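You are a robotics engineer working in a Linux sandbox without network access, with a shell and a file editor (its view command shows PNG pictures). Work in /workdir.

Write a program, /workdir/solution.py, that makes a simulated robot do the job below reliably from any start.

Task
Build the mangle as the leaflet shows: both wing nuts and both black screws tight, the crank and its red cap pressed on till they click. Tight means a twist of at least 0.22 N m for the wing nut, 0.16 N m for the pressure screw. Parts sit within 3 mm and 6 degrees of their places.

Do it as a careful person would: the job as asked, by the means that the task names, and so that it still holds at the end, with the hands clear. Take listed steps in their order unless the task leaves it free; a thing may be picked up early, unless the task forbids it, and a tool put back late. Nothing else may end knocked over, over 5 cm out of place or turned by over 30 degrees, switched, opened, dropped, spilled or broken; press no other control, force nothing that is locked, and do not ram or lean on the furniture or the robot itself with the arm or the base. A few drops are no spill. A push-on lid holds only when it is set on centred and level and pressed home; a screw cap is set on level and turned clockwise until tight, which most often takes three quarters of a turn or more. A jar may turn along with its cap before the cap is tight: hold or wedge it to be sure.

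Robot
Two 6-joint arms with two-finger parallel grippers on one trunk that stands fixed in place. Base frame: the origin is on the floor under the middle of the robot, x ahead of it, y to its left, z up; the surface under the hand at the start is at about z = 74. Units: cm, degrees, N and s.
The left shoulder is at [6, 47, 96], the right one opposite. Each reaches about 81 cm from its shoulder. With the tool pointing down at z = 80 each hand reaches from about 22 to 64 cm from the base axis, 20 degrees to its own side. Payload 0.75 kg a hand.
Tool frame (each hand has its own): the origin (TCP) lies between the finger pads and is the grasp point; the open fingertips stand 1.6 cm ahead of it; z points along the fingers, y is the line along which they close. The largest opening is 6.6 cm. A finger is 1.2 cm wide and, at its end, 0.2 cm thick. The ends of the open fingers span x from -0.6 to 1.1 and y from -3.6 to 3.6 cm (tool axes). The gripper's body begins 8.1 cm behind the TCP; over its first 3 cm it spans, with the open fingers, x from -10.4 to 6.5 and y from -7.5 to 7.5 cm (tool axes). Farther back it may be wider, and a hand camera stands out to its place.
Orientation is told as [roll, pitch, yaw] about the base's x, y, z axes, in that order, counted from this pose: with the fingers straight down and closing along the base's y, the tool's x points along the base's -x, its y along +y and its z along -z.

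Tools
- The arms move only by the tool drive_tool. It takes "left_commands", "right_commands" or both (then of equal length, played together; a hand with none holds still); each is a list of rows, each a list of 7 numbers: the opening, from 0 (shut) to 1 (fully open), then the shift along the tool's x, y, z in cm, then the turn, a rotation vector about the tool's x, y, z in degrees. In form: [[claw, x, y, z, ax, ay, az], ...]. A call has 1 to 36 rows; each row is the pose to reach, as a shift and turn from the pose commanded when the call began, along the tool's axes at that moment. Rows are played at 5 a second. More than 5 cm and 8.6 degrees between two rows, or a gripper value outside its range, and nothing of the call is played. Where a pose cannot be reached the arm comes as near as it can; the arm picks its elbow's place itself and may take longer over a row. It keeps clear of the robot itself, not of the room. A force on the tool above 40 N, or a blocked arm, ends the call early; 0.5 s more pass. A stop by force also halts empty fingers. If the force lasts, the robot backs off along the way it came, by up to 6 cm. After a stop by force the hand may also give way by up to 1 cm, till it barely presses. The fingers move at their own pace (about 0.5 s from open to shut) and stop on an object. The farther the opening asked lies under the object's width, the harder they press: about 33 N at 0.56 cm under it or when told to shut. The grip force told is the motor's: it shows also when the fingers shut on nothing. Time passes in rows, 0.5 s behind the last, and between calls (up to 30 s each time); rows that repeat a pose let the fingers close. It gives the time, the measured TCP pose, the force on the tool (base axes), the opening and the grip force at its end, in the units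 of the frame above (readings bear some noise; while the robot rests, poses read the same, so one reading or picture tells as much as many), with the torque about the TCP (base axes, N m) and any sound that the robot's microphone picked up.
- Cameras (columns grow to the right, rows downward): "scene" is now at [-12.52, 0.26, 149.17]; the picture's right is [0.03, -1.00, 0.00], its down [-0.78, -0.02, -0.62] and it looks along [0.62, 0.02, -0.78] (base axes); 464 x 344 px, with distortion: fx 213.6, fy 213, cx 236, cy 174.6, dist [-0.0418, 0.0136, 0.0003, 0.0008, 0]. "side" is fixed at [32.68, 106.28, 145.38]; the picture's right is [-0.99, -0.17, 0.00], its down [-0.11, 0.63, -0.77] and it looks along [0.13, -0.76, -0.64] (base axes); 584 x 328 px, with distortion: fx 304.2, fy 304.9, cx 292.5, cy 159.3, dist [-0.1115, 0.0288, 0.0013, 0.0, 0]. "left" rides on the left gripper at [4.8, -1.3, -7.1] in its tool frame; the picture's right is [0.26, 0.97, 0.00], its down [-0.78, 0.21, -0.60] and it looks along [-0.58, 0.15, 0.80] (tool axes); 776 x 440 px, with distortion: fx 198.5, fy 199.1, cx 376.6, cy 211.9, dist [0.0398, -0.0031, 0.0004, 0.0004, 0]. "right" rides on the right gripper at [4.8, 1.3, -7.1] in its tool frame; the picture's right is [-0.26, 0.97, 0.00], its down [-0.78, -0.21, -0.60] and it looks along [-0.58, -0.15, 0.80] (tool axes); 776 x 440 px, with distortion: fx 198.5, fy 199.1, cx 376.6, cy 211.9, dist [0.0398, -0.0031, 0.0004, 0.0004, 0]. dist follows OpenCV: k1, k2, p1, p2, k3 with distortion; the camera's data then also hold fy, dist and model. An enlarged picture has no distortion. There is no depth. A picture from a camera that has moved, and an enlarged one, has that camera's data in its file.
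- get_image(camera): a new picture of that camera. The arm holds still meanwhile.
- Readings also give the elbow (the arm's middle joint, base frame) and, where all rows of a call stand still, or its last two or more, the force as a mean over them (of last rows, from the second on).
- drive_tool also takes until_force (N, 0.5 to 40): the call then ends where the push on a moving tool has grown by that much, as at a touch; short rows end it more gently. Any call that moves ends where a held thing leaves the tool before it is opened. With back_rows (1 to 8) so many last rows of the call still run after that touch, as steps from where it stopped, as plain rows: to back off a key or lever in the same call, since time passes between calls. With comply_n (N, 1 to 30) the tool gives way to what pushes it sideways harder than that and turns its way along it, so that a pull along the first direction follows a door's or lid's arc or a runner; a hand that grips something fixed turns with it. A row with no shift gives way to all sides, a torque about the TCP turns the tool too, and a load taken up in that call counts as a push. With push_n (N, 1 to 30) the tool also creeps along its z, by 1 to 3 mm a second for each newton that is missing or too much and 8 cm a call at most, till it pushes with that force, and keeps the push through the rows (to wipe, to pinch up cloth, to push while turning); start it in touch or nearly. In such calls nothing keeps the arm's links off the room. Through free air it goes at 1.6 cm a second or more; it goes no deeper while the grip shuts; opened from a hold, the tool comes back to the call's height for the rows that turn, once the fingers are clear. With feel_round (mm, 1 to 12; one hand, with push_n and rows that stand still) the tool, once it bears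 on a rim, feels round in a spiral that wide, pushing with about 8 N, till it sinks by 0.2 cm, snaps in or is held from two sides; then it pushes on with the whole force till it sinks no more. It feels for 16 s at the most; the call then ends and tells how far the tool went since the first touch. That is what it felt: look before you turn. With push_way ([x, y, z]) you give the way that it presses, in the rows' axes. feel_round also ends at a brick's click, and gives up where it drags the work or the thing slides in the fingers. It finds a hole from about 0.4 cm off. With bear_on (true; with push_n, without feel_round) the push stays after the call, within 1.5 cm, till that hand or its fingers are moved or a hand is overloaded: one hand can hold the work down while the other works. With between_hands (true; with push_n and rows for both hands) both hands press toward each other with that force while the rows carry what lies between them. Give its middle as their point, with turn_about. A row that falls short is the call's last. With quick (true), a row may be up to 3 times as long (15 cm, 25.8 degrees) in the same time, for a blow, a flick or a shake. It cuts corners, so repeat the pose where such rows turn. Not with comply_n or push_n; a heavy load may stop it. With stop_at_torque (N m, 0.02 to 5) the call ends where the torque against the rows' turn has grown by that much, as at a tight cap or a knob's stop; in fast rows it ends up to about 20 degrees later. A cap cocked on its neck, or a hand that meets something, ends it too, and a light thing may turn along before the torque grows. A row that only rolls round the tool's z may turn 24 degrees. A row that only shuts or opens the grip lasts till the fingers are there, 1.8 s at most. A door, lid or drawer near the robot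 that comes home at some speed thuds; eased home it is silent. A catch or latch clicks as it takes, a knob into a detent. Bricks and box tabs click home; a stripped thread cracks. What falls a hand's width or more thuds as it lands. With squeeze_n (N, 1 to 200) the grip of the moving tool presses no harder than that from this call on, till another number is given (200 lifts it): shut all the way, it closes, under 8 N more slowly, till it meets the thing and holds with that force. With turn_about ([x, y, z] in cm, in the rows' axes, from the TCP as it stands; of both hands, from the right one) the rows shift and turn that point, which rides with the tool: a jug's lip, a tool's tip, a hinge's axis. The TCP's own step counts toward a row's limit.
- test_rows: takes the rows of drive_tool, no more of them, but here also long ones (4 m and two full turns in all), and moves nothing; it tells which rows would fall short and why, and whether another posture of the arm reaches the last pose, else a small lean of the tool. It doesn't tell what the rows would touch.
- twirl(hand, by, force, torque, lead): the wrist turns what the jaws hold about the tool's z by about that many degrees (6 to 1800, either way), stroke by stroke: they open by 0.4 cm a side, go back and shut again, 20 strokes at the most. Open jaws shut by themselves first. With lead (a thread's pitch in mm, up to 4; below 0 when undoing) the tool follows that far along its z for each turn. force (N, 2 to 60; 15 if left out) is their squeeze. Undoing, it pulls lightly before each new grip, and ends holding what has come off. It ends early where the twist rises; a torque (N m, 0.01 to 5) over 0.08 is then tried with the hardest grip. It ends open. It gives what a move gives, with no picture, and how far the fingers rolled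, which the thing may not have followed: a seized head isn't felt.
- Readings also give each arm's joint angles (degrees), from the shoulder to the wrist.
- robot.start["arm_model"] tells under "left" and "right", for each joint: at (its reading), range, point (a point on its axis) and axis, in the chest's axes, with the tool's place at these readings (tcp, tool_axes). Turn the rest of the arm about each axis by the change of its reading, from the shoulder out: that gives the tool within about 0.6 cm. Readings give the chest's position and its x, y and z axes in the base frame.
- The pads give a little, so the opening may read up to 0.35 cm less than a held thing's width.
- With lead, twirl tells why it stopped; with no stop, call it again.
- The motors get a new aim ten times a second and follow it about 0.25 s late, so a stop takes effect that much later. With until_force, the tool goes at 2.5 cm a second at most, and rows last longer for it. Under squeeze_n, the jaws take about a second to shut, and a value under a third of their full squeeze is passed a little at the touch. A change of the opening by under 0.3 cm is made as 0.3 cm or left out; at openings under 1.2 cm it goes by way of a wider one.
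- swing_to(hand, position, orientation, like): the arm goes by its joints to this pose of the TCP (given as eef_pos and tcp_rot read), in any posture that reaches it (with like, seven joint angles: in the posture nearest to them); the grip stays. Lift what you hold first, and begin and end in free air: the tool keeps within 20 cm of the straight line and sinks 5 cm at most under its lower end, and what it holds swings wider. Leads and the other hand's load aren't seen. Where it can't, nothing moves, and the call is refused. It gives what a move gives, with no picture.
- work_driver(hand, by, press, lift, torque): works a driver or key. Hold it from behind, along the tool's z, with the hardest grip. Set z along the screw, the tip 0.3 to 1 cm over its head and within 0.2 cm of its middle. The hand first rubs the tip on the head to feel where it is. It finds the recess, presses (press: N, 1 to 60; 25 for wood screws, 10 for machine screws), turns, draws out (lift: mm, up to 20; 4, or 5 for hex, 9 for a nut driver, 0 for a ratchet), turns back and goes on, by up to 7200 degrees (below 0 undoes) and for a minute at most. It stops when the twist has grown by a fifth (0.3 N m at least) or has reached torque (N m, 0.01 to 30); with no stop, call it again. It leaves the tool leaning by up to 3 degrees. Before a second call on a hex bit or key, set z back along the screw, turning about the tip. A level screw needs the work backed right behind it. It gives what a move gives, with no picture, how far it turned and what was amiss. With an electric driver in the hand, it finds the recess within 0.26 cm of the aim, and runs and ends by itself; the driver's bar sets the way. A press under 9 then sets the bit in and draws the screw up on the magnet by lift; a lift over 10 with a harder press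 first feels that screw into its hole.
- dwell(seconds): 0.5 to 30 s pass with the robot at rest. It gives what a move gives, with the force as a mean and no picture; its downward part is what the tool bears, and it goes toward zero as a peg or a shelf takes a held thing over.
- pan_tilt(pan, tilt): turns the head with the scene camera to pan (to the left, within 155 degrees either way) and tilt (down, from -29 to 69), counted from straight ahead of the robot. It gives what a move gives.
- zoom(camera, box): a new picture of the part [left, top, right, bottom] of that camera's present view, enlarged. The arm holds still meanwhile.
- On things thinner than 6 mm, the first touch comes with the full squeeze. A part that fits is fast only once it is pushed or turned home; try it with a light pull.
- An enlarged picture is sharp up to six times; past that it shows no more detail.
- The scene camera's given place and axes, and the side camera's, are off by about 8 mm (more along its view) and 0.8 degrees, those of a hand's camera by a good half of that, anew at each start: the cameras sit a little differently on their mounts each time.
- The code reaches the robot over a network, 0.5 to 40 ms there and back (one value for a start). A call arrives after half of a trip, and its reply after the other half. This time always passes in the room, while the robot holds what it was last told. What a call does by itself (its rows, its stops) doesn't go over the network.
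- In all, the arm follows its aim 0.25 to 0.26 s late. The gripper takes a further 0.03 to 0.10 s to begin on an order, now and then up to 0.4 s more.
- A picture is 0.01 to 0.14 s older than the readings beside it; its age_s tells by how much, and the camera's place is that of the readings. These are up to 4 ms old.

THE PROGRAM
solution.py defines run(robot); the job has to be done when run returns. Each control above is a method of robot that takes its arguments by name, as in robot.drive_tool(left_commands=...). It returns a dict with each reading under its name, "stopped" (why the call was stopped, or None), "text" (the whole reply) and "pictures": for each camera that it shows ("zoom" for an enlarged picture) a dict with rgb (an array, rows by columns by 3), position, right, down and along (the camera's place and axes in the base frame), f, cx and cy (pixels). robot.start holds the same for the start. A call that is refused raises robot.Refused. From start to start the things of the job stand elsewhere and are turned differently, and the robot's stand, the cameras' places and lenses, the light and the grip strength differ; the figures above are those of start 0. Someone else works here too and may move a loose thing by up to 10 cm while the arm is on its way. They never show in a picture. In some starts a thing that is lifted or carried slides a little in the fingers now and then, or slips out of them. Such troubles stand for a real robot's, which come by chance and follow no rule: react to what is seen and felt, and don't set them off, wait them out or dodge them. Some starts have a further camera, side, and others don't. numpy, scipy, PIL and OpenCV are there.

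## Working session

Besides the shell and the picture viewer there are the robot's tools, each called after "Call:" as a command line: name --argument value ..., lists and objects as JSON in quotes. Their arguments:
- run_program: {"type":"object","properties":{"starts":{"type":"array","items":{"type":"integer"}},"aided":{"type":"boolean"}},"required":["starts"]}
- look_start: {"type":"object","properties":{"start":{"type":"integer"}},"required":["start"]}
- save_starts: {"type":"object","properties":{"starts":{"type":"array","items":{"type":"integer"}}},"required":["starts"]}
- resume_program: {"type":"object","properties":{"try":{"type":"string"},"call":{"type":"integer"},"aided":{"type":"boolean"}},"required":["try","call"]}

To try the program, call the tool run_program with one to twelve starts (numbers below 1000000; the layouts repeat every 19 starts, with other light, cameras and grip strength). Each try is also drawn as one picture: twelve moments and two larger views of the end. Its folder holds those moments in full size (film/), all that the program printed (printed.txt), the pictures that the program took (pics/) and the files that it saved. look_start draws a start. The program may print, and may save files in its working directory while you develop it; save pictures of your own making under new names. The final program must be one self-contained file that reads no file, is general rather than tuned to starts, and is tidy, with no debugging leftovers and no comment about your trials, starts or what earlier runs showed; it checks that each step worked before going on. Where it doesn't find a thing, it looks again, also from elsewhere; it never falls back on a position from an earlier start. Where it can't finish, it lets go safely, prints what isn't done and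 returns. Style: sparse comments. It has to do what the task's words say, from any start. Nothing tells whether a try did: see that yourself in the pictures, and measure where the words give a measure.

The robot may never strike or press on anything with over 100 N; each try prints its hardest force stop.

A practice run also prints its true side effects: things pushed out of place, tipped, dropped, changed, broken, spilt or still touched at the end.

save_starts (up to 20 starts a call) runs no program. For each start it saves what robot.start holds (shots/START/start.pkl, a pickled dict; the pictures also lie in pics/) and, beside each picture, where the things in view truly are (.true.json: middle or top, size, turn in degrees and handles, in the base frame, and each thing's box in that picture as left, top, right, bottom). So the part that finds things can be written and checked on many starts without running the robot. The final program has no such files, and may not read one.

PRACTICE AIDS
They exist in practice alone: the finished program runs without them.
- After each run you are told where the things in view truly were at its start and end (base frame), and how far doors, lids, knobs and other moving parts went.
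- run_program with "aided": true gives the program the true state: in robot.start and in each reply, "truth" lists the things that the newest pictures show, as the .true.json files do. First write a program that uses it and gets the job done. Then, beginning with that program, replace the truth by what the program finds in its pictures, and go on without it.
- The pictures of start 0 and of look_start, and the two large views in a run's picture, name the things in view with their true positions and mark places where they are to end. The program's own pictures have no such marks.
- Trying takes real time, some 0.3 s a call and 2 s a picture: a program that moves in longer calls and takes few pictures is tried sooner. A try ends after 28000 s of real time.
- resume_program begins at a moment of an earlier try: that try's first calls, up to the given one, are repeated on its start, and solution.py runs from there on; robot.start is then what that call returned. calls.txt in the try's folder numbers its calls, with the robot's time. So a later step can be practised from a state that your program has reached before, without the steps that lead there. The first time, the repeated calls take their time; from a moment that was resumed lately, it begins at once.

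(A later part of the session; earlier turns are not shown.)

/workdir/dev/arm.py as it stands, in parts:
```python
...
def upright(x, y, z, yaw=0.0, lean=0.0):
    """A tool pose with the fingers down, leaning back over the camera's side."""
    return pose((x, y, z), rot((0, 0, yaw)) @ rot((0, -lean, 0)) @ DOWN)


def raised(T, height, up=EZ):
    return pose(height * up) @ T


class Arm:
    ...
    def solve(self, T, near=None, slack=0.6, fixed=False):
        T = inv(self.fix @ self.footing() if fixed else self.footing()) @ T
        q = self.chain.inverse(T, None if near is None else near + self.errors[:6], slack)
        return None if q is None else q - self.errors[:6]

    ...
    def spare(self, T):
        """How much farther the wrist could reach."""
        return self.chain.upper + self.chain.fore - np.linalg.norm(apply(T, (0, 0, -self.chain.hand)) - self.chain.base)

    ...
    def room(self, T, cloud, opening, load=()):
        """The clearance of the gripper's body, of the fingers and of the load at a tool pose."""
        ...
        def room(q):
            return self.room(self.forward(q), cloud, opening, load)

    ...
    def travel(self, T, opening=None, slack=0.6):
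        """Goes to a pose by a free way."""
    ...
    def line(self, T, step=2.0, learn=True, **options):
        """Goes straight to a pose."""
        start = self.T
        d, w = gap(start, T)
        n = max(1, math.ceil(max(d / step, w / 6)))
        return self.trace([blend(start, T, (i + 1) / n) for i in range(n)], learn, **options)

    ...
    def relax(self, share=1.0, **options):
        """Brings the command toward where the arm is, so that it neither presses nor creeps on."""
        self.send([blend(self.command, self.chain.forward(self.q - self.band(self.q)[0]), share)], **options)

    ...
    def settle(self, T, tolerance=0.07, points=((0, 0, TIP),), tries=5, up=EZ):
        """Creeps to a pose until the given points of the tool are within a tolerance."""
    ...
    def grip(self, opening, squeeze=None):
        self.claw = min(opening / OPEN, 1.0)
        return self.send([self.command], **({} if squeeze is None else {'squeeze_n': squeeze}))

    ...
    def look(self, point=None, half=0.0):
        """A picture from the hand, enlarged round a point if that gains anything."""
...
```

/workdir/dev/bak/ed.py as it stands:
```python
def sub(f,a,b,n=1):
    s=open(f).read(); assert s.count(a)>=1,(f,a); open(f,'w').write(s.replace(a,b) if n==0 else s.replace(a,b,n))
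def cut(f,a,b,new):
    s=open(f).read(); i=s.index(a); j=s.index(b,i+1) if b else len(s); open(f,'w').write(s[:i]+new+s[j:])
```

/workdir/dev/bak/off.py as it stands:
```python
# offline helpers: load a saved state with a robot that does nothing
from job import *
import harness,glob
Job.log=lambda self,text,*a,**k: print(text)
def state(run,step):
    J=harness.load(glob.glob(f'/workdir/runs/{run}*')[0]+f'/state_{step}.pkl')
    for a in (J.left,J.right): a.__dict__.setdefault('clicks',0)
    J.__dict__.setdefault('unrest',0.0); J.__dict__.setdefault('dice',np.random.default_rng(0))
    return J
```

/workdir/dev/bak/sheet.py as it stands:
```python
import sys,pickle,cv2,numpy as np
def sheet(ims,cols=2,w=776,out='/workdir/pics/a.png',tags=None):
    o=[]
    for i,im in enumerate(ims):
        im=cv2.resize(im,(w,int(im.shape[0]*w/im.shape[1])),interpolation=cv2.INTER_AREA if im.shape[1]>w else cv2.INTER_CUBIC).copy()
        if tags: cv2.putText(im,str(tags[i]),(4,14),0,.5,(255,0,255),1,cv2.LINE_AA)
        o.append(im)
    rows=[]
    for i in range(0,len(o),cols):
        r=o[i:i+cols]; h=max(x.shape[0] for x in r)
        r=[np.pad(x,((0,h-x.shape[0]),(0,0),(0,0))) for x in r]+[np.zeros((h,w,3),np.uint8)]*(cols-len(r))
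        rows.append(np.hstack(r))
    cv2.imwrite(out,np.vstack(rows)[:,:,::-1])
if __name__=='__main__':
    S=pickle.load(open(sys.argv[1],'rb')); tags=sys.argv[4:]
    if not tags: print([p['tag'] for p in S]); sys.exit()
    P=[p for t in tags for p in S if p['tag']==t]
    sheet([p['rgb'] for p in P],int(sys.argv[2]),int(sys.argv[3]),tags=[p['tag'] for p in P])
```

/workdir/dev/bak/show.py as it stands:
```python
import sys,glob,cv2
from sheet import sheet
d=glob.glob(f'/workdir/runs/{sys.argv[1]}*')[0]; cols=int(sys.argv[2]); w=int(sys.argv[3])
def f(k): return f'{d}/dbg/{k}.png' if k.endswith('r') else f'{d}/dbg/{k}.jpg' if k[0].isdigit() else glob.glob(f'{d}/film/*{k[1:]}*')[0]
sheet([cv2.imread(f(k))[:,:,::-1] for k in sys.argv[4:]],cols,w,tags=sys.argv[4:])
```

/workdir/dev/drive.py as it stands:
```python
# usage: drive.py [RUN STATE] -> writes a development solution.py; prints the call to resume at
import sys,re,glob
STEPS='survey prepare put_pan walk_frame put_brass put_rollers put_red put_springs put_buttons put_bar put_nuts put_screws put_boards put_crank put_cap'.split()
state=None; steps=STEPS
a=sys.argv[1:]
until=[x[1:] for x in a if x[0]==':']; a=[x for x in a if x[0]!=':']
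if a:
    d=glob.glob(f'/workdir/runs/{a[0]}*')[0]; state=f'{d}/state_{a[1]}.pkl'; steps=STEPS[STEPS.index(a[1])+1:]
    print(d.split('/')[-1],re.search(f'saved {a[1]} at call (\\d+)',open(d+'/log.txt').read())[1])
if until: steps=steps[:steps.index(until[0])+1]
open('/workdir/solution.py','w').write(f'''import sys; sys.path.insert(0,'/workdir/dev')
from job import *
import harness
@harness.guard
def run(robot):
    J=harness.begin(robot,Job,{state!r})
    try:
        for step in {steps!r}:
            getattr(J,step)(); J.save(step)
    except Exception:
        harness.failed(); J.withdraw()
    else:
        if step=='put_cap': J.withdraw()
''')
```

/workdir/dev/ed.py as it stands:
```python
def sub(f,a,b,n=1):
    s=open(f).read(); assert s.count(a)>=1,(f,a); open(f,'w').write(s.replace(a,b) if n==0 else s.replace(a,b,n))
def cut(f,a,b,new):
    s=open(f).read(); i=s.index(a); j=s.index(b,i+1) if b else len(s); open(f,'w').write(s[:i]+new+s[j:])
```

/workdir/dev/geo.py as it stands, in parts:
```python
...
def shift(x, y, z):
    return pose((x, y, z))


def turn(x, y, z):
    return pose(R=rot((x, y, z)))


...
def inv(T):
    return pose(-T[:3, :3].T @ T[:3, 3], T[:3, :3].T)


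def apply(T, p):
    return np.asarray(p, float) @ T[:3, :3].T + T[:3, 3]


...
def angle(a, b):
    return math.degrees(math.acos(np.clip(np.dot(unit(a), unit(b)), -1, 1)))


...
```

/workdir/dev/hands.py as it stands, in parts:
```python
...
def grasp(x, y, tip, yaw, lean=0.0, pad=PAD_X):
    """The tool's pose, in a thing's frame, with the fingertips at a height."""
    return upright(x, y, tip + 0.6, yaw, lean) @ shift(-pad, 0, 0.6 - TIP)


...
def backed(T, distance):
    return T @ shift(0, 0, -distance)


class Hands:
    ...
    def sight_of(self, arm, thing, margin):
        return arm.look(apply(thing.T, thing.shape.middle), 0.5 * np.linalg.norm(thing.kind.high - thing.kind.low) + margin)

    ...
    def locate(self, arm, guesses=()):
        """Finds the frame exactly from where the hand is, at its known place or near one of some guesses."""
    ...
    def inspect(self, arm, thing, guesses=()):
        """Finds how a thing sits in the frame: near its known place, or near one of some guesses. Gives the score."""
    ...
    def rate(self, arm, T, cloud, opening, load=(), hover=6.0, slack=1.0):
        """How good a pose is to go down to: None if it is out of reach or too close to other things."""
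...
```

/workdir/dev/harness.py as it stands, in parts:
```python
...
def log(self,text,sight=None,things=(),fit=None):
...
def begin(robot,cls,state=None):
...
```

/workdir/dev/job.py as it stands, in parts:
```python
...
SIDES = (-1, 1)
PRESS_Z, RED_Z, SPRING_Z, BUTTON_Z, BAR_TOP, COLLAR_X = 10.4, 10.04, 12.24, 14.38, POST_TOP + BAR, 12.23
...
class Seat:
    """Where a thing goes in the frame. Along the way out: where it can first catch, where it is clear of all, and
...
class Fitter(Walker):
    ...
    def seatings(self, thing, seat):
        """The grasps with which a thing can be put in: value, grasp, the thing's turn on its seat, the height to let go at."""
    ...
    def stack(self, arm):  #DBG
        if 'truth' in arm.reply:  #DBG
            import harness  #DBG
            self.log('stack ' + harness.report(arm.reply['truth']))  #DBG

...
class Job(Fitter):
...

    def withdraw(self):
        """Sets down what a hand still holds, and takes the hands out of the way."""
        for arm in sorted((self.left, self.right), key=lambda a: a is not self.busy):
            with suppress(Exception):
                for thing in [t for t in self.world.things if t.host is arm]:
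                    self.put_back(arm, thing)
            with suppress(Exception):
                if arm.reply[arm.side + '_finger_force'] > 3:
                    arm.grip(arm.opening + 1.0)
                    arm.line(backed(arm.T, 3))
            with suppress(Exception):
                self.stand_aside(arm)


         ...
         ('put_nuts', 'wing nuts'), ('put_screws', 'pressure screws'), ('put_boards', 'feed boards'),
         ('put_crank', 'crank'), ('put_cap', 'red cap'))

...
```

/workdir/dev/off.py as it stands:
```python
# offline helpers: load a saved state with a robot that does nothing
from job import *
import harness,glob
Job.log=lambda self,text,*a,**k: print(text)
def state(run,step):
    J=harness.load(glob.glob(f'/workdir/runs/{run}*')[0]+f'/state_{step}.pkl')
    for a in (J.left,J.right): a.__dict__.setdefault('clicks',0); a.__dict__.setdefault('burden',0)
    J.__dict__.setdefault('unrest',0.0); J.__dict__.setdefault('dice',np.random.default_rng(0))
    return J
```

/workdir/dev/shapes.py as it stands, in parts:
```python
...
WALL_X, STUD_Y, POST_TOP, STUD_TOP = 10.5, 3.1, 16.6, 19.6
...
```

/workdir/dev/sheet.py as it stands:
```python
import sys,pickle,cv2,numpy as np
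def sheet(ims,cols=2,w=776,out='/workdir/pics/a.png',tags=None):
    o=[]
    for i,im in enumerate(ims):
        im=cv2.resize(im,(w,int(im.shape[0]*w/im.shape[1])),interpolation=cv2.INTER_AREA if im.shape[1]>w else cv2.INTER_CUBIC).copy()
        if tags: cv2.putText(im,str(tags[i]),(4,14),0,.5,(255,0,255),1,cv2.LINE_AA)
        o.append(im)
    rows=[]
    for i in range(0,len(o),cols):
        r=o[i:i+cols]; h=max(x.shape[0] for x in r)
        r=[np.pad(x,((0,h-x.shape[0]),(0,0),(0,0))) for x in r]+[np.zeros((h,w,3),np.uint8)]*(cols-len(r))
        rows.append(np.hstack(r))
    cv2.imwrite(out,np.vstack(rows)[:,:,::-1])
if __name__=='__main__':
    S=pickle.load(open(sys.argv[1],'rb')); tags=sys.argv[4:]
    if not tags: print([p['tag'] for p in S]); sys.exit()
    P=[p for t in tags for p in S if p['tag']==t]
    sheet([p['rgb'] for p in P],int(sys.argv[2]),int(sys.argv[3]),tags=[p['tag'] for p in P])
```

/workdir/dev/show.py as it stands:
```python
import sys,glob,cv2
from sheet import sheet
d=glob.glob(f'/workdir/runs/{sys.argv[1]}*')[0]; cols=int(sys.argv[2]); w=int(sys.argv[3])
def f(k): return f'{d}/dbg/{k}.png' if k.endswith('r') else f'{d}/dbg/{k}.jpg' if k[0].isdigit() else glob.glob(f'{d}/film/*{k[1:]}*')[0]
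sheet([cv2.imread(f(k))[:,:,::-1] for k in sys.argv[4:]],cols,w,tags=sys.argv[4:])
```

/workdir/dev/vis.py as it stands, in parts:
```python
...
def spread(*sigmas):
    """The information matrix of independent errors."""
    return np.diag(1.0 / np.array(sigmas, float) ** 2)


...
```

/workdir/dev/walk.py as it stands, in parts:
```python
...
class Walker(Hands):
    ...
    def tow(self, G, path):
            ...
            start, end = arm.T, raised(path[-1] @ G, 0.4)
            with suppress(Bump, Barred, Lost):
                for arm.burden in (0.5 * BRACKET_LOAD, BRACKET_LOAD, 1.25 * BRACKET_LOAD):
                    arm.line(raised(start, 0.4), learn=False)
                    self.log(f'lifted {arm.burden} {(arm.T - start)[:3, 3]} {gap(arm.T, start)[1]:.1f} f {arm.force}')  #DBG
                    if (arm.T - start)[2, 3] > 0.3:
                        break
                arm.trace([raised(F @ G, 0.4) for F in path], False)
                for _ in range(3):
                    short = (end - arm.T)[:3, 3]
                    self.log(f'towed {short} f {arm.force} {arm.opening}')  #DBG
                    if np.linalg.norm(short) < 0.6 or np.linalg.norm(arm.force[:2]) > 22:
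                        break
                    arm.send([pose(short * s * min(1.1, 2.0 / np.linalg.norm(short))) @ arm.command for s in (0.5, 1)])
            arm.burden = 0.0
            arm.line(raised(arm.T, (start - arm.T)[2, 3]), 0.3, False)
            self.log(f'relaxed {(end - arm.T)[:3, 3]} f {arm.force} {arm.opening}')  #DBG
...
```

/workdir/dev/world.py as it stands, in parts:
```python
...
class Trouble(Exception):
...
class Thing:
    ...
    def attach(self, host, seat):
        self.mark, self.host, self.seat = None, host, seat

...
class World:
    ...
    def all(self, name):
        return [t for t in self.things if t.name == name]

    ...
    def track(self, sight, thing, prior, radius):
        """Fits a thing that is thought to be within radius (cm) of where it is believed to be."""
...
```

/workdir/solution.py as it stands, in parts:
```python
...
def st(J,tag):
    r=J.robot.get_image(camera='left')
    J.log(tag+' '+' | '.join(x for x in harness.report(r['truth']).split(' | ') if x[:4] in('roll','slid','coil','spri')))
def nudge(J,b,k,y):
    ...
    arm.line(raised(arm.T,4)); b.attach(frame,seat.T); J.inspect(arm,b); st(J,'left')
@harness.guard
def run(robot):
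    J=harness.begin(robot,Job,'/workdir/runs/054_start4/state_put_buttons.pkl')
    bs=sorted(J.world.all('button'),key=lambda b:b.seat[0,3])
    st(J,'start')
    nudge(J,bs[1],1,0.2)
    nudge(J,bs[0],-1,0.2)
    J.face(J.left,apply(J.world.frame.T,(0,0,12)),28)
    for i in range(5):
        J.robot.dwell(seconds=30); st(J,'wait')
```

```bash
cd /workdir/dev; grep -ah "truth pressure roller" ../runs/03[45]*/log.txt ../runs/04[89]*/log.txt | cut -c1-100 | tail -8; python - <<'EOF'
from ed import *
f='/workdir/solution.py'
sub(f,"in('roll',","in('pres',")
sub(f,"@harness.guard",'''def centre(J,y):
    arm,frame=J.left,J.world.frame
    b=J.world.all('blue roller')[0]
    seat=Seat(shift(0,0,PRESS_Z),2.5,11.5)
    v,G,spin,h=max(J.seatings(b,seat),key=lambda s:s[0]-angle(s[1][:3,2],-EZ)/10)
    G=turn(0,0,spin)@G
    arm.travel(raised(frame.T@seat.T@G,9),5.4)
    J.inspect(arm,b)
    T=frame.T@shift(0,b.seat[1,3],0)@seat.T@G
    arm.line(raised(T,2.5)); J.locate(arm); arm.settle(raised(T,2.0),0.08,tries=3); arm.line(T,0.5); arm.settle(T,0.08,tries=2)
    arm.claw=0; arm.relax(0.6,squeeze_n=20); st(J,'gripped')
    goal=frame.T@shift(0,y,0)@seat.T@G
    arm.line(goal,0.1,False); arm.settle(goal,0.04,tries=3); J.log(f'at {frame.T[:3,:3].T@(arm.T-goal)[:3,3]} f {arm.force}'); st(J,'moved')
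    arm.relax(); st(J,'relaxed'); arm.grip(4.7); st(J,'opened')
    arm.line(raised(arm.T,6)); b.attach(frame,seat.T); J.inspect(arm,b); st(J,'left')
@harness.guard''')
sub(f,'''    nudge(J,bs[1],1,0.2)
    nudge(J,bs[0],-1,0.2)
''','''    centre(J,0.0)
    J.robot.dwell(seconds=20); st(J,'wait')
    nudge(J,bs[1],1,0.1)
    nudge(J,bs[0],-1,0.1)
''')
sub(f,"range(5)","range(3)")
EOF
cat > stk <<'EOF'
#!/bin/bash
grep -av "locate\|stack" $(ls -d /workdir/runs/$1*|head -1)/log.txt | sed 's/sliding bearin/red/g; s/coil spring/spr/g; s/spring button/but/g; s/pressure rolle/blue/; s/ 1[0135]\.[0-9]0 t/ t/g; s/ -\?10\.[3-7][0-9] / /g; s/| spr [^|]*//g; s/  */ /g' | cut -c1-220
EOF
chmod +x stk
```

```text
(no output)
```

Call:
resume_program --try "054_start4" --call 463 --aided true

```text
start 4: the program ran to its end; ended at 767 s after 75 calls; force stops 0; side effects: none; picture: runs/056_start4/film.png
truly, at the start (base frame, cm): mangle frame middle [54.4, 21.8, 83.8], turned -94.0 degrees; drip pan middle [64.5, -14.8, 75.0], turned -90.0 degrees; drive roller middle [53.2, 40.0, 76.8], turned -95.0 degrees; pressure roller middle [52.3, 47.7, 76.8], turned -95.0 degrees; top bar middle [36.6, 20.3, 75.3], turned -84.0 degrees; brass bearing middle [32.1, 2.5, 75.1], turned -102.0 degrees; sliding bearing middle [37.9, 3.7, 75.7], turned -82.0 degrees; coil spring middle [44.6, -7.9, 75.4], turned -87.0 degrees; spring button middle [34.3, -8.2, 74.7], turned -63.0 degrees; feed board middle [47.1, 56.3, 74.5], turned -3.0 degrees; brass bearing middle [32.7, -2.7, 75.1], turned -77.0 degrees; sliding bearing middle [39.5, -1.2, 75.7], turned -90.0 degrees; coil spring middle [40.1, -13.5, 75.4], turned -98.0 degrees; spring button middle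 [35.7, -12.8, 74.7], turned -68.0 degrees; feed board middle [47.9, 67.3, 74.5], turned 11.0 degrees; wing nut middle [48.8, 0.0, 75.0], turned -18.0 degrees
truly, at the end (base frame, cm): mangle frame middle [44.0, 22.6, 83.8], turned -111.0 degrees; drip pan middle [43.9, 22.7, 76.6], turned -111.0 degrees; drive roller middle [43.5, 21.4, 80.4], turned 159.0 degrees; pressure roller middle [44.0, 22.5, 84.3], turned 158.0 degrees; top bar middle [43.7, 78.0, 75.3], turned 15.0 degrees; brass bearing middle [47.8, 32.5, 79.7], turned -111.0 degrees; sliding bearing middle [47.9, 32.4, 85.6], turned -112.0 degrees; coil spring middle [47.7, 32.4, 87.5], turned -50.0 degrees; spring button middle [47.5, 32.5, 89.0], turned -26.0 degrees; feed board middle [47.1, 56.3, 74.5], turned -3.0 degrees; brass bearing middle [40.2, 13.0, 79.7], turned -111.0 degrees; sliding bearing middle [40.2, 12.8, 85.6], turned -111.0 degrees; coil spring middle [40.2, 12.7, 87.5], turned -8.0 degrees; spring button middle [40.3, 12.8, 89.0], turned -31.0 degrees; feed board middle [47.9, 67.3, 74.5], turned 11.0 degrees; wing nut middle [48.8, 0.0, 75.0], turned -18.0 degrees
real 124
```

```bash
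cd /workdir/dev; ./stk 056
```

```text
[464 607s] start blue 0.02 0.22 t90 | red 0.13 t5 | but -0.09 t5 | red -0.04 t6 | but -0.35 t6
[467 612s] inspect blue roller 0.96 n 206 off [-0.02 0.21 -0.12] [ 0.04 -1.11 0.02] of [0.96] <2>
[475 618s] gripped blue 0.02 0.22 t90 | red 0.09 t6 | but -0.19 t6 | red -0.07 t7 | but -0.44 t7
[479 622s] at [-0.07 -0.04 0.01] f [ 0.4 0. -5.4]
[480 622s] moved blue 0.00 0.00 t90 | red -0.00 t2 | but 0.04 t2 | red -0.16 t0 | but -0.04 t0
[482 623s] relaxed blue 0.09 0.04 t90 | red 0.04 t2 | but 0.04 t2 | red -0.13 t0 | but -0.13 t0
[484 624s] opened blue 0.09 0.04 t90 | red 0.04 t7 | but -0.19 t7 | red -0.04 t0 | but 0.00 t0
[487 625s] inspect blue roller 0.97 n 212 off [ 0.04 0.08 -0.21] [ 0.02 -1.15 -0.48] of [0.97] <5>
[488 625s] left blue 0.09 0.04 t90 | red 0.04 t7 | but -0.19 t7 | red -0.04 t0 | but 0.00 t0
[490 645s] wait blue 0.09 0.04 t90 | red 0.04 t7 | but -0.19 t7 | red -0.04 t0 | but 0.00 t0
[493 650s] inspect button 0.54 n 186 off [0.13 0.09 0.05] [2.47 1.73 0.09] of [0.54] <7>
[500 655s] gripped blue 0.09 0.04 t90 | red 0.04 t7 | but -0.19 t7 | red -0.04 t1 | but 0.09 t0
[503 658s] at [ 0.04 -0.03 0.01] f [ 1.7 -3.1 1.8]
[504 658s] moved blue 0.09 0.04 t90 | red 0.04 t7 | but -0.19 t7 | red -0.04 t0 | but 0.06 t0
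[507 660s] opened blue 0.09 0.04 t90 | red 0.13 t7 | but -0.19 t7 | red -0.04 t1 | but 0.06 t1
[510 660s] inspect button 0.51 n 202 off [ 0.07 0.12 -0.09] [ 0.21 0.25 -0.01] of [0.51] <9>
[511 660s] left blue 0.09 0.04 t90 | red 0.13 t7 | but -0.19 t7 | red -0.04 t1 | but 0.06 t1
[514 663s] inspect button 0.65 n 158 off [ 0.06 -0.28 -0.14] [ 1.65 -0.25 0.01] of [0.65] <11>
[520 668s] gripped blue 0.09 0.04 t90 | red 0.04 t7 | but -0.19 t7 | red -0.04 t1 | but 0.06 t1
[523 671s] at [0.1 0.09 0.07] f [-3.8 1.5 -0.3]
[524 671s] moved blue 0.09 0.04 t90 | red 0.13 t0 | but 0.39 t4 | red -0.04 t0 | but -0.04 t0
[527 672s] opened blue 0.09 0.04 t90 | red 0.13 t6 | but -0.28 t6 | red -0.04 t0 | but 0.06 t0
[530 673s] inspect button 0.67 n 158 off [ 0.06 -0.31 -0.15] [ 1.35 -0.29 0.01] of [0.67] <13>
[531 673s] left blue 0.09 0.04 t90 | red 0.13 t6 | but -0.28 t6 | red -0.04 t0 | but 0.06 t0
[534 706s] wait blue 0.09 0.04 t90 | red 0.13 t6 | but -0.28 t6 | red -0.04 t0 | but 0.06 t0
[536 737s] wait blue 0.09 0.04 t90 | red 0.13 t6 | but -0.28 t6 | red -0.04 t0 | but 0.06 t0
[538 767s] wait blue 0.09 0.04 t90 | red 0.13 t6 | but -0.28 t6 | red -0.04 t0 | but 0.06 t0
```

```bash
cd /workdir/dev; sed -n '/    def leeway/,/    def find(/p' world.py | cut -c1-170; grep -n "def spread" -A4 vis.py geo.py | cut -c1-150; sed -n '/^def bar_parts/,/return/p' shapes.py | cut -c1-170; grep -n "KNOB_Z =" shapes.py; python - <<'EOF'
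from ed import *
f='job.py'
sub(f,'''    def withdraw(self):''','''    def roller_ends(self, arm):
        """How far each end of the blue roller's shaft is off the middle of its slot."""
        frame, roller = self.world.frame, self.world.all('blue roller')[0]
        roller.seat = shift(0, 0, PRESS_Z - 0.05)
        sight = self.locate(arm)
        fit = self.world.track(sight, roller, spread(0.3, 0.2, 0.02, 0.02, 0.02, 0.8, inv(sight.camera) @ frame.T), 0.3)
        ends = apply(inv(frame.T) @ sight.camera @ fit.T, [(k * WALL_X, 0, 0) for k in SIDES])
        self.log(f'ends {fit.score:.2f} n {fit.count} {ends.ravel()}', sight, [roller], fit)  #DBG
        self.stack(arm)  #DBG
        return ends[:, 1]

    def centre_roller(self):
        """The blue roller tends to roll off the crest of the other and to tilt its springs; the fingers cage it back."""
        arm, frame, aim = self.left, self.world.frame, 0.0
        self.use(arm)
        cloud = self.world.cloud(self.world.all('blue roller'))
        cages = [upright(x, 0, PRESS_Z + 1.9, yaw) for x in (0, 1.5, -1.5, 3, -3) for yaw in (0, 180)]
        values = [self.rate(arm, frame.T @ G, cloud, 5.0, hover=9.5) for G in cages]
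        self.log(f'cages {values}')  #DBG
        cage = cages[np.argmax([-99 if v is None else v for v in values])]
        for attempt in range(7):
            arm.travel(frame.T @ shift(0, -8, 9.5) @ cage, 5.0)
            ends = self.roller_ends(arm)
            if np.abs(ends).max() < 0.11:
                return
            aim -= 0.04 * np.sign(ends.sum()) * (attempt > 0)
            arm.line(frame.T @ shift(0, 0, 9.5) @ cage)
            self.locate(arm)
            goal = frame.T @ shift(0, aim, 0) @ cage
            arm.line(raised(goal, 1.0))
            arm.settle(goal, 0.04)
            arm.grip(0, 2)
            self.log(f'caged {arm.misses} {frame.T[:3, :3].T @ (arm.T - goal)[:3, 3]} o {arm.opening} {arm.reply["left_finger_force"]}')  #DBG
            self.sight_of(arm, self.world.all('blue roller')[0], 9); self.stack(arm)  #DBG
            arm.grip(5.0)
            arm.line(raised(goal, 9.5))
        raise Trouble('the blue roller does not stay in the middle')

    def withdraw(self):''')
sub(f,"('put_cap', 'red cap'))","('put_cap', 'red cap'), ('centre_roller', 'setting the springs upright'))")
sub('drive.py',"put_cap'.split()","put_cap centre_roller'.split()")
sub('drive.py',"step=='put_cap'","step=='centre_roller'")
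EOF
```

```text
    def leeway(self, sight, X, shift_sigma, yaw_sigma):
        """What is known beforehand of a thing that lies on the table at X in the camera's frame."""
        A = carry(inv(sight.lens @ X))
        J = sight.rig.rates(sight.q)
        up = carry(pose(R=(sight.camera @ X)[:3, :3].T))
        loose = up @ np.diag([shift_sigma, shift_sigma, 0.06, 0.2, 0.2, yaw_sigma]) ** 2 @ up.T
        return np.linalg.inv(A @ (J @ sight.rig.doubt @ J.T + SLOP) @ A.T + loose)

    def polish(self, sight, kind, T, others, spread_cm=0.6):
        """Fits the edges of a thing that lies near T."""
        X = inv(sight.camera) @ T
        prior = self.leeway(sight, X, spread_cm, 6 if kind.period else 0.5)
        reach = int(np.clip(spread_cm * sight.view.f[0] / apply(X, kind.shape.middle)[2], 4, 24))
        return refine(sight.view, kind.shape, X, prior, others, (reach, max(3, reach // 2), 3))

    def track(self, sight, thing, prior, radius):
        """Fits a thing that is thought to be within radius (cm) of where it is believed to be."""
        X, view, others = inv(sight.camera) @ thing.T, sight.view, self.screens(sight, [thing, *thing.merged])
        pixels = radius * view.f[0] / max(np.linalg.norm(apply(X, thing.shape.middle)), 5)
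        starts = [X] + ([T for _, T in slide(view, thing.shape, X, pixels, others, 3)] if pixels > 7 else [])
        reach = int(np.clip(pixels / 2, 6, 20))
        fits = [refine(view, thing.shape, T, prior, others, (reach, reach // 2 + 1, 3), X) for T in starts]
        return max(fits, key=lambda f: f.score * min(f.count, 0.7 * fits[0].count + 1))

    def find(self, sight, kind, middle, half, skip=(), yaws=None, rest=None):
vis.py:303:def spread(*sigmas):
vis.py-304-    """The information matrix of independent errors."""
vis.py-305-    return np.diag(1.0 / np.array(sigmas, float) ** 2)
vis.py-306-
vis.py-307-
def bar_parts():
    rib = np.array([(k * x, y, z) for k in (1, -1) for y in (0.5, -0.5)
                    for x, z in ((7.8, BAR), (7.8, 1.6), (5.5, 2.22), (2.5, 2.5), (0.1, 2.58))])
    holes = [ring(k * WALL_X, j * STUD_Y, BAR + 0.001, 0.44, 12) for k in (1, -1) for j in (-1, 0, 1)]
    return mirrored([box(9.2, 11.8, -4.6, 4.6, 0, BAR)], 0) + [box(-9.2, 9.2, -1.3, 1.3, 0, BAR), rib], holes
```

```bash
cd /workdir/dev; python - <<'EOF'
from ed import *
sub('job.py',"0.02, 0.8, inv(sight.camera) @ frame.T)","0.02, 0.8)")
EOF
cat > /workdir/solution.py <<'EOF'
import sys; sys.path.insert(0,'/workdir/dev')
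from job import *
import harness
@harness.guard
def run(robot):
    J=harness.begin(robot,Job,'/workdir/runs/049_start3/state_put_screws.pkl')
    J.centre_roller()
    for i in range(2):
        J.robot.dwell(seconds=30); J.roller_ends(J.left)
EOF
sed -i 's/grep -av "locate\\|stack"/grep -av "locate"/; s/s\/| spr/s\/frame [^|]*|\/\/; s\/ drip pan[^|]*|\/\/; s\/ drive rol[^|]*|\/\/; s\/ brass bea[^|]*|\\?\/\/g; s\/| spr/' stk; cat stk
```

```text
#!/bin/bash
grep -av "locate" $(ls -d /workdir/runs/$1*|head -1)/log.txt | sed 's/sliding bearin/red/g; s/coil spring/spr/g; s/spring button/but/g; s/pressure rolle/blue/; s/ 1[0135]\.[0-9]0 t/ t/g; s/ -\?10\.[3-7][0-9] / /g; s/frame [^|]*|//; s/ drip pan[^|]*|//; s/ drive rol[^|]*|//; s/ brass bea[^|]*|\?//g; s/| spr [^|]*//g; s/  */ /g' | cut -c1-220
```

Call:
resume_program --try "049_start3" --call 948 --aided true

```text
start 3: the program ran to its end; ended at 1369 s after 21 calls; force stops 0; side effects: none; picture: runs/057_start3/film.png
truly, at the start (base frame, cm): mangle frame middle [47.1, 16.1, 83.8], turned -86.0 degrees; drip pan middle [54.2, -18.2, 75.0], turned -91.0 degrees; drive roller middle [45.2, 35.1, 76.8], turned -90.0 degrees; pressure roller middle [43.8, 42.7, 76.8], turned -90.0 degrees; top bar middle [28.8, 18.6, 75.3], turned -90.0 degrees; brass bearing middle [28.5, -1.1, 75.1], turned -116.0 degrees; sliding bearing middle [35.3, -3.8, 75.7], turned -97.0 degrees; coil spring middle [33.9, -17.3, 75.4], turned -64.0 degrees; spring button middle [24.4, -17.7, 74.7], turned -75.0 degrees; feed board middle [48.0, 51.3, 74.5], turned -2.0 degrees; brass bearing middle [28.2, -7.7, 75.1], turned -85.0 degrees; sliding bearing middle [35.5, -9.5, 75.7], turned -72.0 degrees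; coil spring middle [29.4, -16.3, 75.4], turned -67.0 degrees; spring button middle [30.3, -26.8, 74.7], turned -63.0 degrees; feed board middle [52.5, 64.6, 74.5], turned -18.0 degrees; wing nut middle [40.1, 0.6, 75.0], turned -9.0 degrees
truly, at the end (base frame, cm): mangle frame middle [41.4, 16.5, 83.8], turned -106.0 degrees; drip pan middle [41.5, 16.6, 76.6], turned -106.0 degrees; drive roller middle [41.1, 15.3, 80.4], turned 165.0 degrees; pressure roller middle [41.4, 16.4, 84.3], turned 165.0 degrees; top bar middle [41.3, 16.5, 91.9], turned -106.0 degrees; brass bearing middle [44.2, 26.7, 79.7], turned -106.0 degrees; sliding bearing middle [44.2, 26.6, 85.6], turned -105.0 degrees; coil spring middle [38.6, 6.3, 87.5], turned 21.0 degrees; spring button middle [44.5, 26.5, 89.0], turned 3.0 degrees; feed board middle [48.0, 51.3, 74.5], turned -2.0 degrees; brass bearing middle [38.6, 6.5, 79.7], turned -106.0 degrees; sliding bearing middle [38.6, 6.4, 85.6], turned 74.0 degrees; coil spring middle [44.3, 26.5, 87.5], turned 3.0 degrees; spring button middle [38.6, 6.3, 89.0], turned 21.0 degrees; feed board middle [52.5, 64.6, 74.5], turned -18.0 degrees; pressure screw middle [44.2, 26.6, 93.0], turned -73.0 degrees
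real 69
```

```bash
cd /workdir/dev; ./stk 057
```

```text
[948 1286s] cages [None, None, None, None, None, None, None, None, None, None]
[951 1292s] ends 0.83 n 310 [-10.35 -0.17 -0.2 10.35] <2>
[951 1292s] stack blue 0.15 -0.16 t90 | top bar 0.03 -0.10 17.90 t0 | red -0.09 t6 | red 0.09 t4 | but 0.34 t4 | wing nut -3.13 18.80 t0 | pressure screw -0.09 19.00 t0 | wing nut 3.20 18.80 t0 | pressure screw -0.00 19.
[960 1301s] caged [0.49, 0.18, 0.18, 0.14, 0.15, 0.29] [0.07 0.13 0.17] o 3.8 3.6
[961 1301s] stack blue 0.16 0.15 t90 | top bar 0.03 -0.10 17.90 t0 | red -0.09 t5 | red 0.19 t0 | but 0.12 t0 | pressure screw -0.09 19.00 t0 | wing nut 3.20 18.80 t0 | pressure screw 0.02 19.00 t0
[965 1307s] ends 0.79 n 307 [-10.34 0.02 0. 10.34] <5>
[965 1307s] stack blue 0.10 0.03 t90 | top bar 0.03 -0.10 17.90 t0 | red -0.09 t4 | red 0.09 t1 | but 0.12 t1 | pressure screw -0.09 19.00 t0 | wing nut 3.20 18.80 t0 | pressure screw -0.00 19.00 t0
[967 1338s] ends 0.81 n 301 [-10.35 -0.03 -0.03 10.34] <7>
[967 1338s] stack blue 0.10 0.03 t90 | top bar 0.03 -0.10 17.90 t0 | red -0.09 t4 | red 0.09 t1 | but 0.12 t1 | pressure screw -0.09 19.00 t0 | wing nut 3.20 18.80 t0 | pressure screw -0.00 19.00 t0
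[969 1369s] ends 0.81 n 301 [-10.35 -0.04 -0.04 10.34] <9>
[969 1369s] stack blue 0.10 0.03 t90 | top bar 0.03 -0.10 17.90 t0 | red -0.09 t4 | red 0.09 t1 | but 0.12 t1 | pressure screw -0.09 19.00 t0 | wing nut 3.20 18.80 t0 | pressure screw -0.00 19.00 t0
```

```bash
cd /workdir/dev; cat > /workdir/solution.py <<'EOF'
import sys; sys.path.insert(0,'/workdir/dev')
from job import *
import harness
def side(J):
    f=J.world.frame; a=J.left
    for P in (f.T@upright(-17,0,17,90,65)@turn(0,0,0), ):
        a.travel(P,6.6); J.locate(a); s=a.look(apply(f.T,(-10.5,0,13.5)),4); J.log('side',s,[f]); J.stack(a)
@harness.guard
def run(robot):
    J=harness.begin(robot,Job,'/workdir/runs/049_start3/state_put_screws.pkl')
    f=J.world.frame; a=J.left; J.use(a)
    def views():
        for P in (f.T@upright(-16,0,12,0,60), f.T@upright(-10.5,-11,13,90,60)):
            a.travel(P,6.6); s=a.look(apply(f.T,(-10.5,0,13.5)),4); J.log('side',s,[f]); J.stack(a)
    views()
    J.centre_roller()
    views()
EOF
cat > t46.py <<'EOF'
from off import *
J=state('049_start3','put_screws'); a=J.left; w=J.world; f=w.frame
cloud=w.cloud(w.all('blue roller'))
for x in (0,1.5,-1.5,3,-3):
  for yaw in (0,180):
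    T=f.T@upright(x,0,PRESS_Z+1.9,yaw); print(x,yaw,[a.room(backed(T,d),cloud,5.0)[:2] for d in (0,4.7,9.5)],a.solve(T),a.spare(backed(T,9.5)))
for P in (f.T@upright(-16,0,12,0,60), f.T@upright(-10.5,-11,13,90,60)): print(a.solve(P),a.room(P,cloud,6.6))
EOF
python t46.py
```

```text
0 0 [array([-0.03,  1.7 ]), array([3.86, 1.31]), array([6.84, 1.89])] [ 40.78  28.23  88.06   0.92  62.27 -63.45] 10.297671480367455
0 180 [array([-0.09,  1.7 ]), array([4.06, 1.31]), array([7.04, 1.89])] [ 40.78  28.23  88.06   0.92  62.27 116.55] 10.297671480367455
1.5 0 [array([-0.14,  1.7 ]), array([4.52, 1.31]), array([8.01, 1.89])] [ 42.43  29.39  86.05   0.93  63.11 -61.81] 9.684541752269041
1.5 180 [array([0.05, 1.7 ]), array([2.88, 1.31]), array([6.29, 1.88])] [ 42.43  29.39  86.05   0.93  63.11 118.19] 9.684541752269041
-1.5 0 [array([0.06, 1.7 ]), array([2.68, 1.31]), array([6.3 , 1.88])] [ 39.08  27.15  89.9    0.92  61.49 -65.15] 10.873089898534992
-1.5 180 [array([-0.17,  1.7 ]), array([4.51, 1.31]), array([8.21, 1.88])] [ 39.08  27.15  89.9    0.92  61.49 114.85] 10.873089898534992
3 0 [array([-0.01,  1.7 ]), array([4.52, 1.31]), array([8.  , 1.87])] [ 44.03  30.63  83.88   0.93  64.04 -60.2 ] 9.035046243152962
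3 180 [array([-0.37,  1.7 ]), array([2.09, 1.31]), array([6.27, 1.87])] [ 44.03  30.63  83.88   0.93  64.04 119.8 ] 9.035046243152962
-3 0 [array([-0.65,  1.7 ]), array([2.11, 1.31]), array([6.27, 1.87])] [ 37.34  26.16  91.6    0.91  60.79 -66.89] 11.409473231361034
-3 180 [array([-0.05,  1.7 ]), array([4.51, 1.31]), array([7.8 , 1.87])] [ 37.34  26.16  91.6    0.91  60.79 113.11] 11.409473231361034
[  -2.51   35.64   98.51   57.56   79.4  -135.34] [8.07 2.35 9.  ]
[  50.56    3.12  159.43 -135.48   45.28  167.32] [2.4  3.56 9.  ]
```

```bash
cd /workdir/dev; cat > t46.py <<'EOF'
from off import *
J=state('049_start3','put_screws'); a=J.left; w=J.world; f=w.frame
cloud=w.cloud(w.all('blue roller'))
print([ (t.T[2,3]-74,t.kind.high) for t in w.all('screw')])
for tip in (0.3,0.6):
 for lean in (-12,-8,-4,0,4,8,12):
  print(tip,lean,[round(float(a.room(f.T@grasp(x,0,PRESS_Z+tip,0,lean),cloud,5.0)[0]),1) for x in (-5,-4,-3,-2,-1,0,1,2,3)])
EOF
python t46.py
```

```text
[(np.float64(16.000000000024983), array([1.58, 1.44, 6.02])), (np.float64(16.0000000000353), array([1.58, 1.44, 6.02]))]
0.3 -12 [-0.4, -0.8, -1.4, -1.8, -1.8, -1.7, -1.8, -1.6, -1.4]
0.3 -8 [-0.8, -0.3, -0.9, -1.3, -1.4, -1.4, -1.4, -1.2, -1.0]
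0.3 -4 [-0.8, -0.7, 0.1, -0.7, -0.7, -0.7, -0.8, -0.7, -0.5]
0.3 0 [-1.0, -1.0, -0.5, 0.2, -0.0, -0.1, -0.0, -0.1, 0.0]
0.3 4 [-0.9, -0.9, -0.6, 0.1, 0.6, 0.5, 0.3, 0.2, 0.2]
0.3 8 [-0.9, -0.8, -0.5, -0.1, 0.5, 0.2, -0.0, -0.1, -0.2]
0.3 12 [-0.8, -0.9, -0.8, -0.1, 0.2, -0.1, -0.3, -0.5, -0.6]
0.6 -12 [-0.4, -0.9, -1.6, -1.6, -1.6, -1.7, -1.6, -1.4, -1.1]
0.6 -8 [-0.9, -0.2, -0.7, -1.1, -1.1, -1.2, -1.1, -0.9, -0.7]
0.6 -4 [-1.0, -0.6, -0.0, -0.5, -0.4, -0.5, -0.5, -0.4, -0.2]
0.6 0 [-0.9, -0.9, -0.5, 0.3, 0.2, 0.2, 0.1, 0.2, 0.3]
0.6 4 [-1.0, -0.9, -0.8, -0.1, 0.5, 0.8, 0.6, 0.5, 0.5]
0.6 8 [-0.8, -1.0, -0.8, -0.3, 0.5, 0.5, 0.2, 0.1, 0.1]
0.6 12 [-0.8, -1.0, -0.8, -0.3, 0.3, 0.2, -0.0, -0.2, -0.3]
```

```bash
cd /workdir/dev; python - <<'EOF'
from ed import *
cut('job.py',"        cloud = self.world.cloud(self.world.all('blue roller'))","        for attempt in range(7):",'''        cage = min((grasp(0, 0, PRESS_Z + 0.55, yaw, 4) for yaw in (0, 180)), key=lambda G: abs(self.left.solve(frame.T @ G)[5]))
''')
EOF
sed -i "s/key=lambda G: abs(self.left.solve(frame.T @ G)\[5\]))/key=lambda G: -(frame.T @ G)[:2, 0] @ (arm.chain.base - frame.T[:3, 3])[:2])/" job.py; cat > t46.py <<'EOF'
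from off import *
J=state('049_start3','put_screws'); arm=J.left; w=J.world; frame=w.frame
for yaw in (0,180):
    G=grasp(0,0,PRESS_Z+.55,yaw,4); print(yaw,arm.solve(frame.T@G),-(frame.T @ G)[:2, 0] @ (arm.chain.base - frame.T[:3, 3])[:2])
EOF
python t46.py
```

```text
0 [ 39.47  27.2   89.36   5.06  60.41 -66.68] -19.88274793698827
180 [ 42.06  28.94  86.37  -2.97  65.11 119.45] 19.882747936988373
```

```bash
cd /workdir/dev; python - <<'EOF'
from ed import *
cut('job.py',"        cage = min(","        for attempt in range(7):",'''        cage = grasp(0, 0, PRESS_Z + 0.55, 0, 4)
''')
EOF
```

```text
(no output)
```

Call:
resume_program --try "049_start3" --call 948 --aided true

```text
start 3: the program ran to its end; ended at 1368 s after 54 calls; force stops 0; side effects: none; picture: runs/058_start3/film.png
truly, at the start (base frame, cm): mangle frame middle [47.1, 16.1, 83.8], turned -86.0 degrees; drip pan middle [54.2, -18.2, 75.0], turned -91.0 degrees; drive roller middle [45.2, 35.1, 76.8], turned -90.0 degrees; pressure roller middle [43.8, 42.7, 76.8], turned -90.0 degrees; top bar middle [28.8, 18.6, 75.3], turned -90.0 degrees; brass bearing middle [28.5, -1.1, 75.1], turned -116.0 degrees; sliding bearing middle [35.3, -3.8, 75.7], turned -97.0 degrees; coil spring middle [33.9, -17.3, 75.4], turned -64.0 degrees; spring button middle [24.4, -17.7, 74.7], turned -75.0 degrees; feed board middle [48.0, 51.3, 74.5], turned -2.0 degrees; brass bearing middle [28.2, -7.7, 75.1], turned -85.0 degrees; sliding bearing middle [35.5, -9.5, 75.7], turned -72.0 degrees; coil spring middle [29.4, -16.3, 75.4], turned -67.0 degrees; spring button middle [30.3, -26.8, 74.7], turned -63.0 degrees; feed board middle [52.5, 64.6, 74.5], turned -18.0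 degrees; wing nut middle [40.1, 0.6, 75.0], turned -9.0 degrees
truly, at the end (base frame, cm): mangle frame middle [41.4, 16.5, 83.8], turned -106.0 degrees; drip pan middle [41.5, 16.6, 76.6], turned -106.0 degrees; drive roller middle [41.1, 15.3, 80.4], turned 165.0 degrees; pressure roller middle [41.3, 16.4, 84.3], turned 164.0 degrees; top bar middle [41.3, 16.5, 91.9], turned -106.0 degrees; brass bearing middle [44.2, 26.7, 79.7], turned -106.0 degrees; sliding bearing middle [44.2, 26.6, 85.6], turned -106.0 degrees; coil spring middle [38.7, 6.3, 87.5], turned 20.0 degrees; spring button middle [44.3, 26.5, 89.0], turned 3.0 degrees; feed board middle [48.0, 51.3, 74.5], turned -2.0 degrees; brass bearing middle [38.6, 6.5, 79.7], turned -106.0 degrees; sliding bearing middle [38.6, 6.4, 85.6], turned 74.0 degrees; coil spring middle [44.2, 26.5, 87.5], turned 2.0 degrees; spring button middle [38.8, 6.2, 89.0], turned 21.0 degrees; feed board middle [52.5, 64.6, 74.5], turned -18.0 degrees; pressure screw middle [44.2, 26.6, 93.0], turned -73.0 degrees
real 73
```

```bash
cd /workdir/dev; ./stk 058 | sed 's/| wing nut[^|]*//g; s/| top bar[^|]*//; s/pressure //g'; python show.py 058 2 640 $(grep -a " side <" ../runs/058*/log.txt | sed 's/.*<//; s/>/r/')
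```

```text
[952 1295s] side <1>
[952 1295s] stack blue 0.15 -0.16 t90 | red -0.09 t6 | red 0.09 t4 | but 0.34 t4 | screw -0.09 19.00 t0 | screw -0.00 19.
[955 1307s] side <2>
[955 1307s] stack blue 0.15 -0.16 t90 | red -0.09 t6 | but 0.32 t6 | red 0.09 t4 | but 0.34 t4 | screw -0.09 19.00 t0
[957 1314s] ends 0.83 n 303 [-10.37 -0.18 -0.2 10.34] <4>
[957 1314s] stack blue 0.15 -0.16 t90 | red -0.09 t6 | but 0.32 t6 | red 0.09 t4 | screw -0.09 19.00 t0 
[966 1323s] caged [0.49, 0.07, 0.18, 0.1, 0.11, 0.14] [ 0.18 -0.09 0.01] o 3.76 2.1
[967 1323s] stack blue 0.12 -0.07 t90 | red 0.00 t4 | but 0.22 t4 | red 0.19 t4 | screw -0.09 19.00 t0 | screw -0.00 19.00 t0
[971 1327s] ends 0.84 n 301 [-10.37 -0.16 -0.2 10.35] <7>
[971 1327s] stack blue 0.15 -0.16 t90 | red -0.09 t6 | but 0.32 t6 | red 0.09 t6 | screw -0.09 19.00 t0 | screw -0.00 19.00 t0
[980 1336s] caged [0.45, 0.15, 0.11, 0.11, 0.15, 0.11] [0.19 0.03 0.09] o 3.69 3.8
[981 1336s] stack blue 0.19 0.06 t90 | red 0.00 t2 | but -0.09 t2 | red 0.19 t1 | screw -0.09 19.00 t0 | screw -0.00 19.00 t0
[985 1340s] ends 0.83 n 302 [-10.37 -0.1 -0.13 10.34] <10>
[985 1340s] stack blue 0.12 -0.07 t90 | red -0.09 t6 | but 0.35 t6 | red 0.09 t6 | screw -0.09 19.00 t0 | screw -0.00 19.00 t0
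[992 1348s] caged [0.5, 0.07, 0.18, 0.07] [-0.01 0.01 -0.06] o 3.8 2.9
[993 1348s] stack blue 0.16 0.15 t90 | red 0.00 t0 | but 0.03 t0 | red 0.19 t3 | screw -0.09 19.00 t0 | screw -0.00 19.00 t0
[997 1352s] ends 0.82 n 299 [-10.35 -0.04 -0.07 10.34] <13>
[997 1352s] stack blue 0.12 -0.07 t90 | red -0.09 t2 | but 0.03 t2 | red 0.09 t4 | screw -0.09 19.00 t0 | screw -0.00 19.00 t0
[999 1356s] side <14>
[999 1356s] stack blue 0.12 -0.07 t90 | red -0.09 t2 | but 0.03 t2 | red 0.09 t4 | but 0.34 t4 | screw -0.09 19.00 t0
[1002 1368s] side <15>
[1002 1368s] stack blue 0.12 -0.07 t90 | red -0.09 t2 | but 0.03 t2 | red 0.09 t4 | but 0.34 t4 
```

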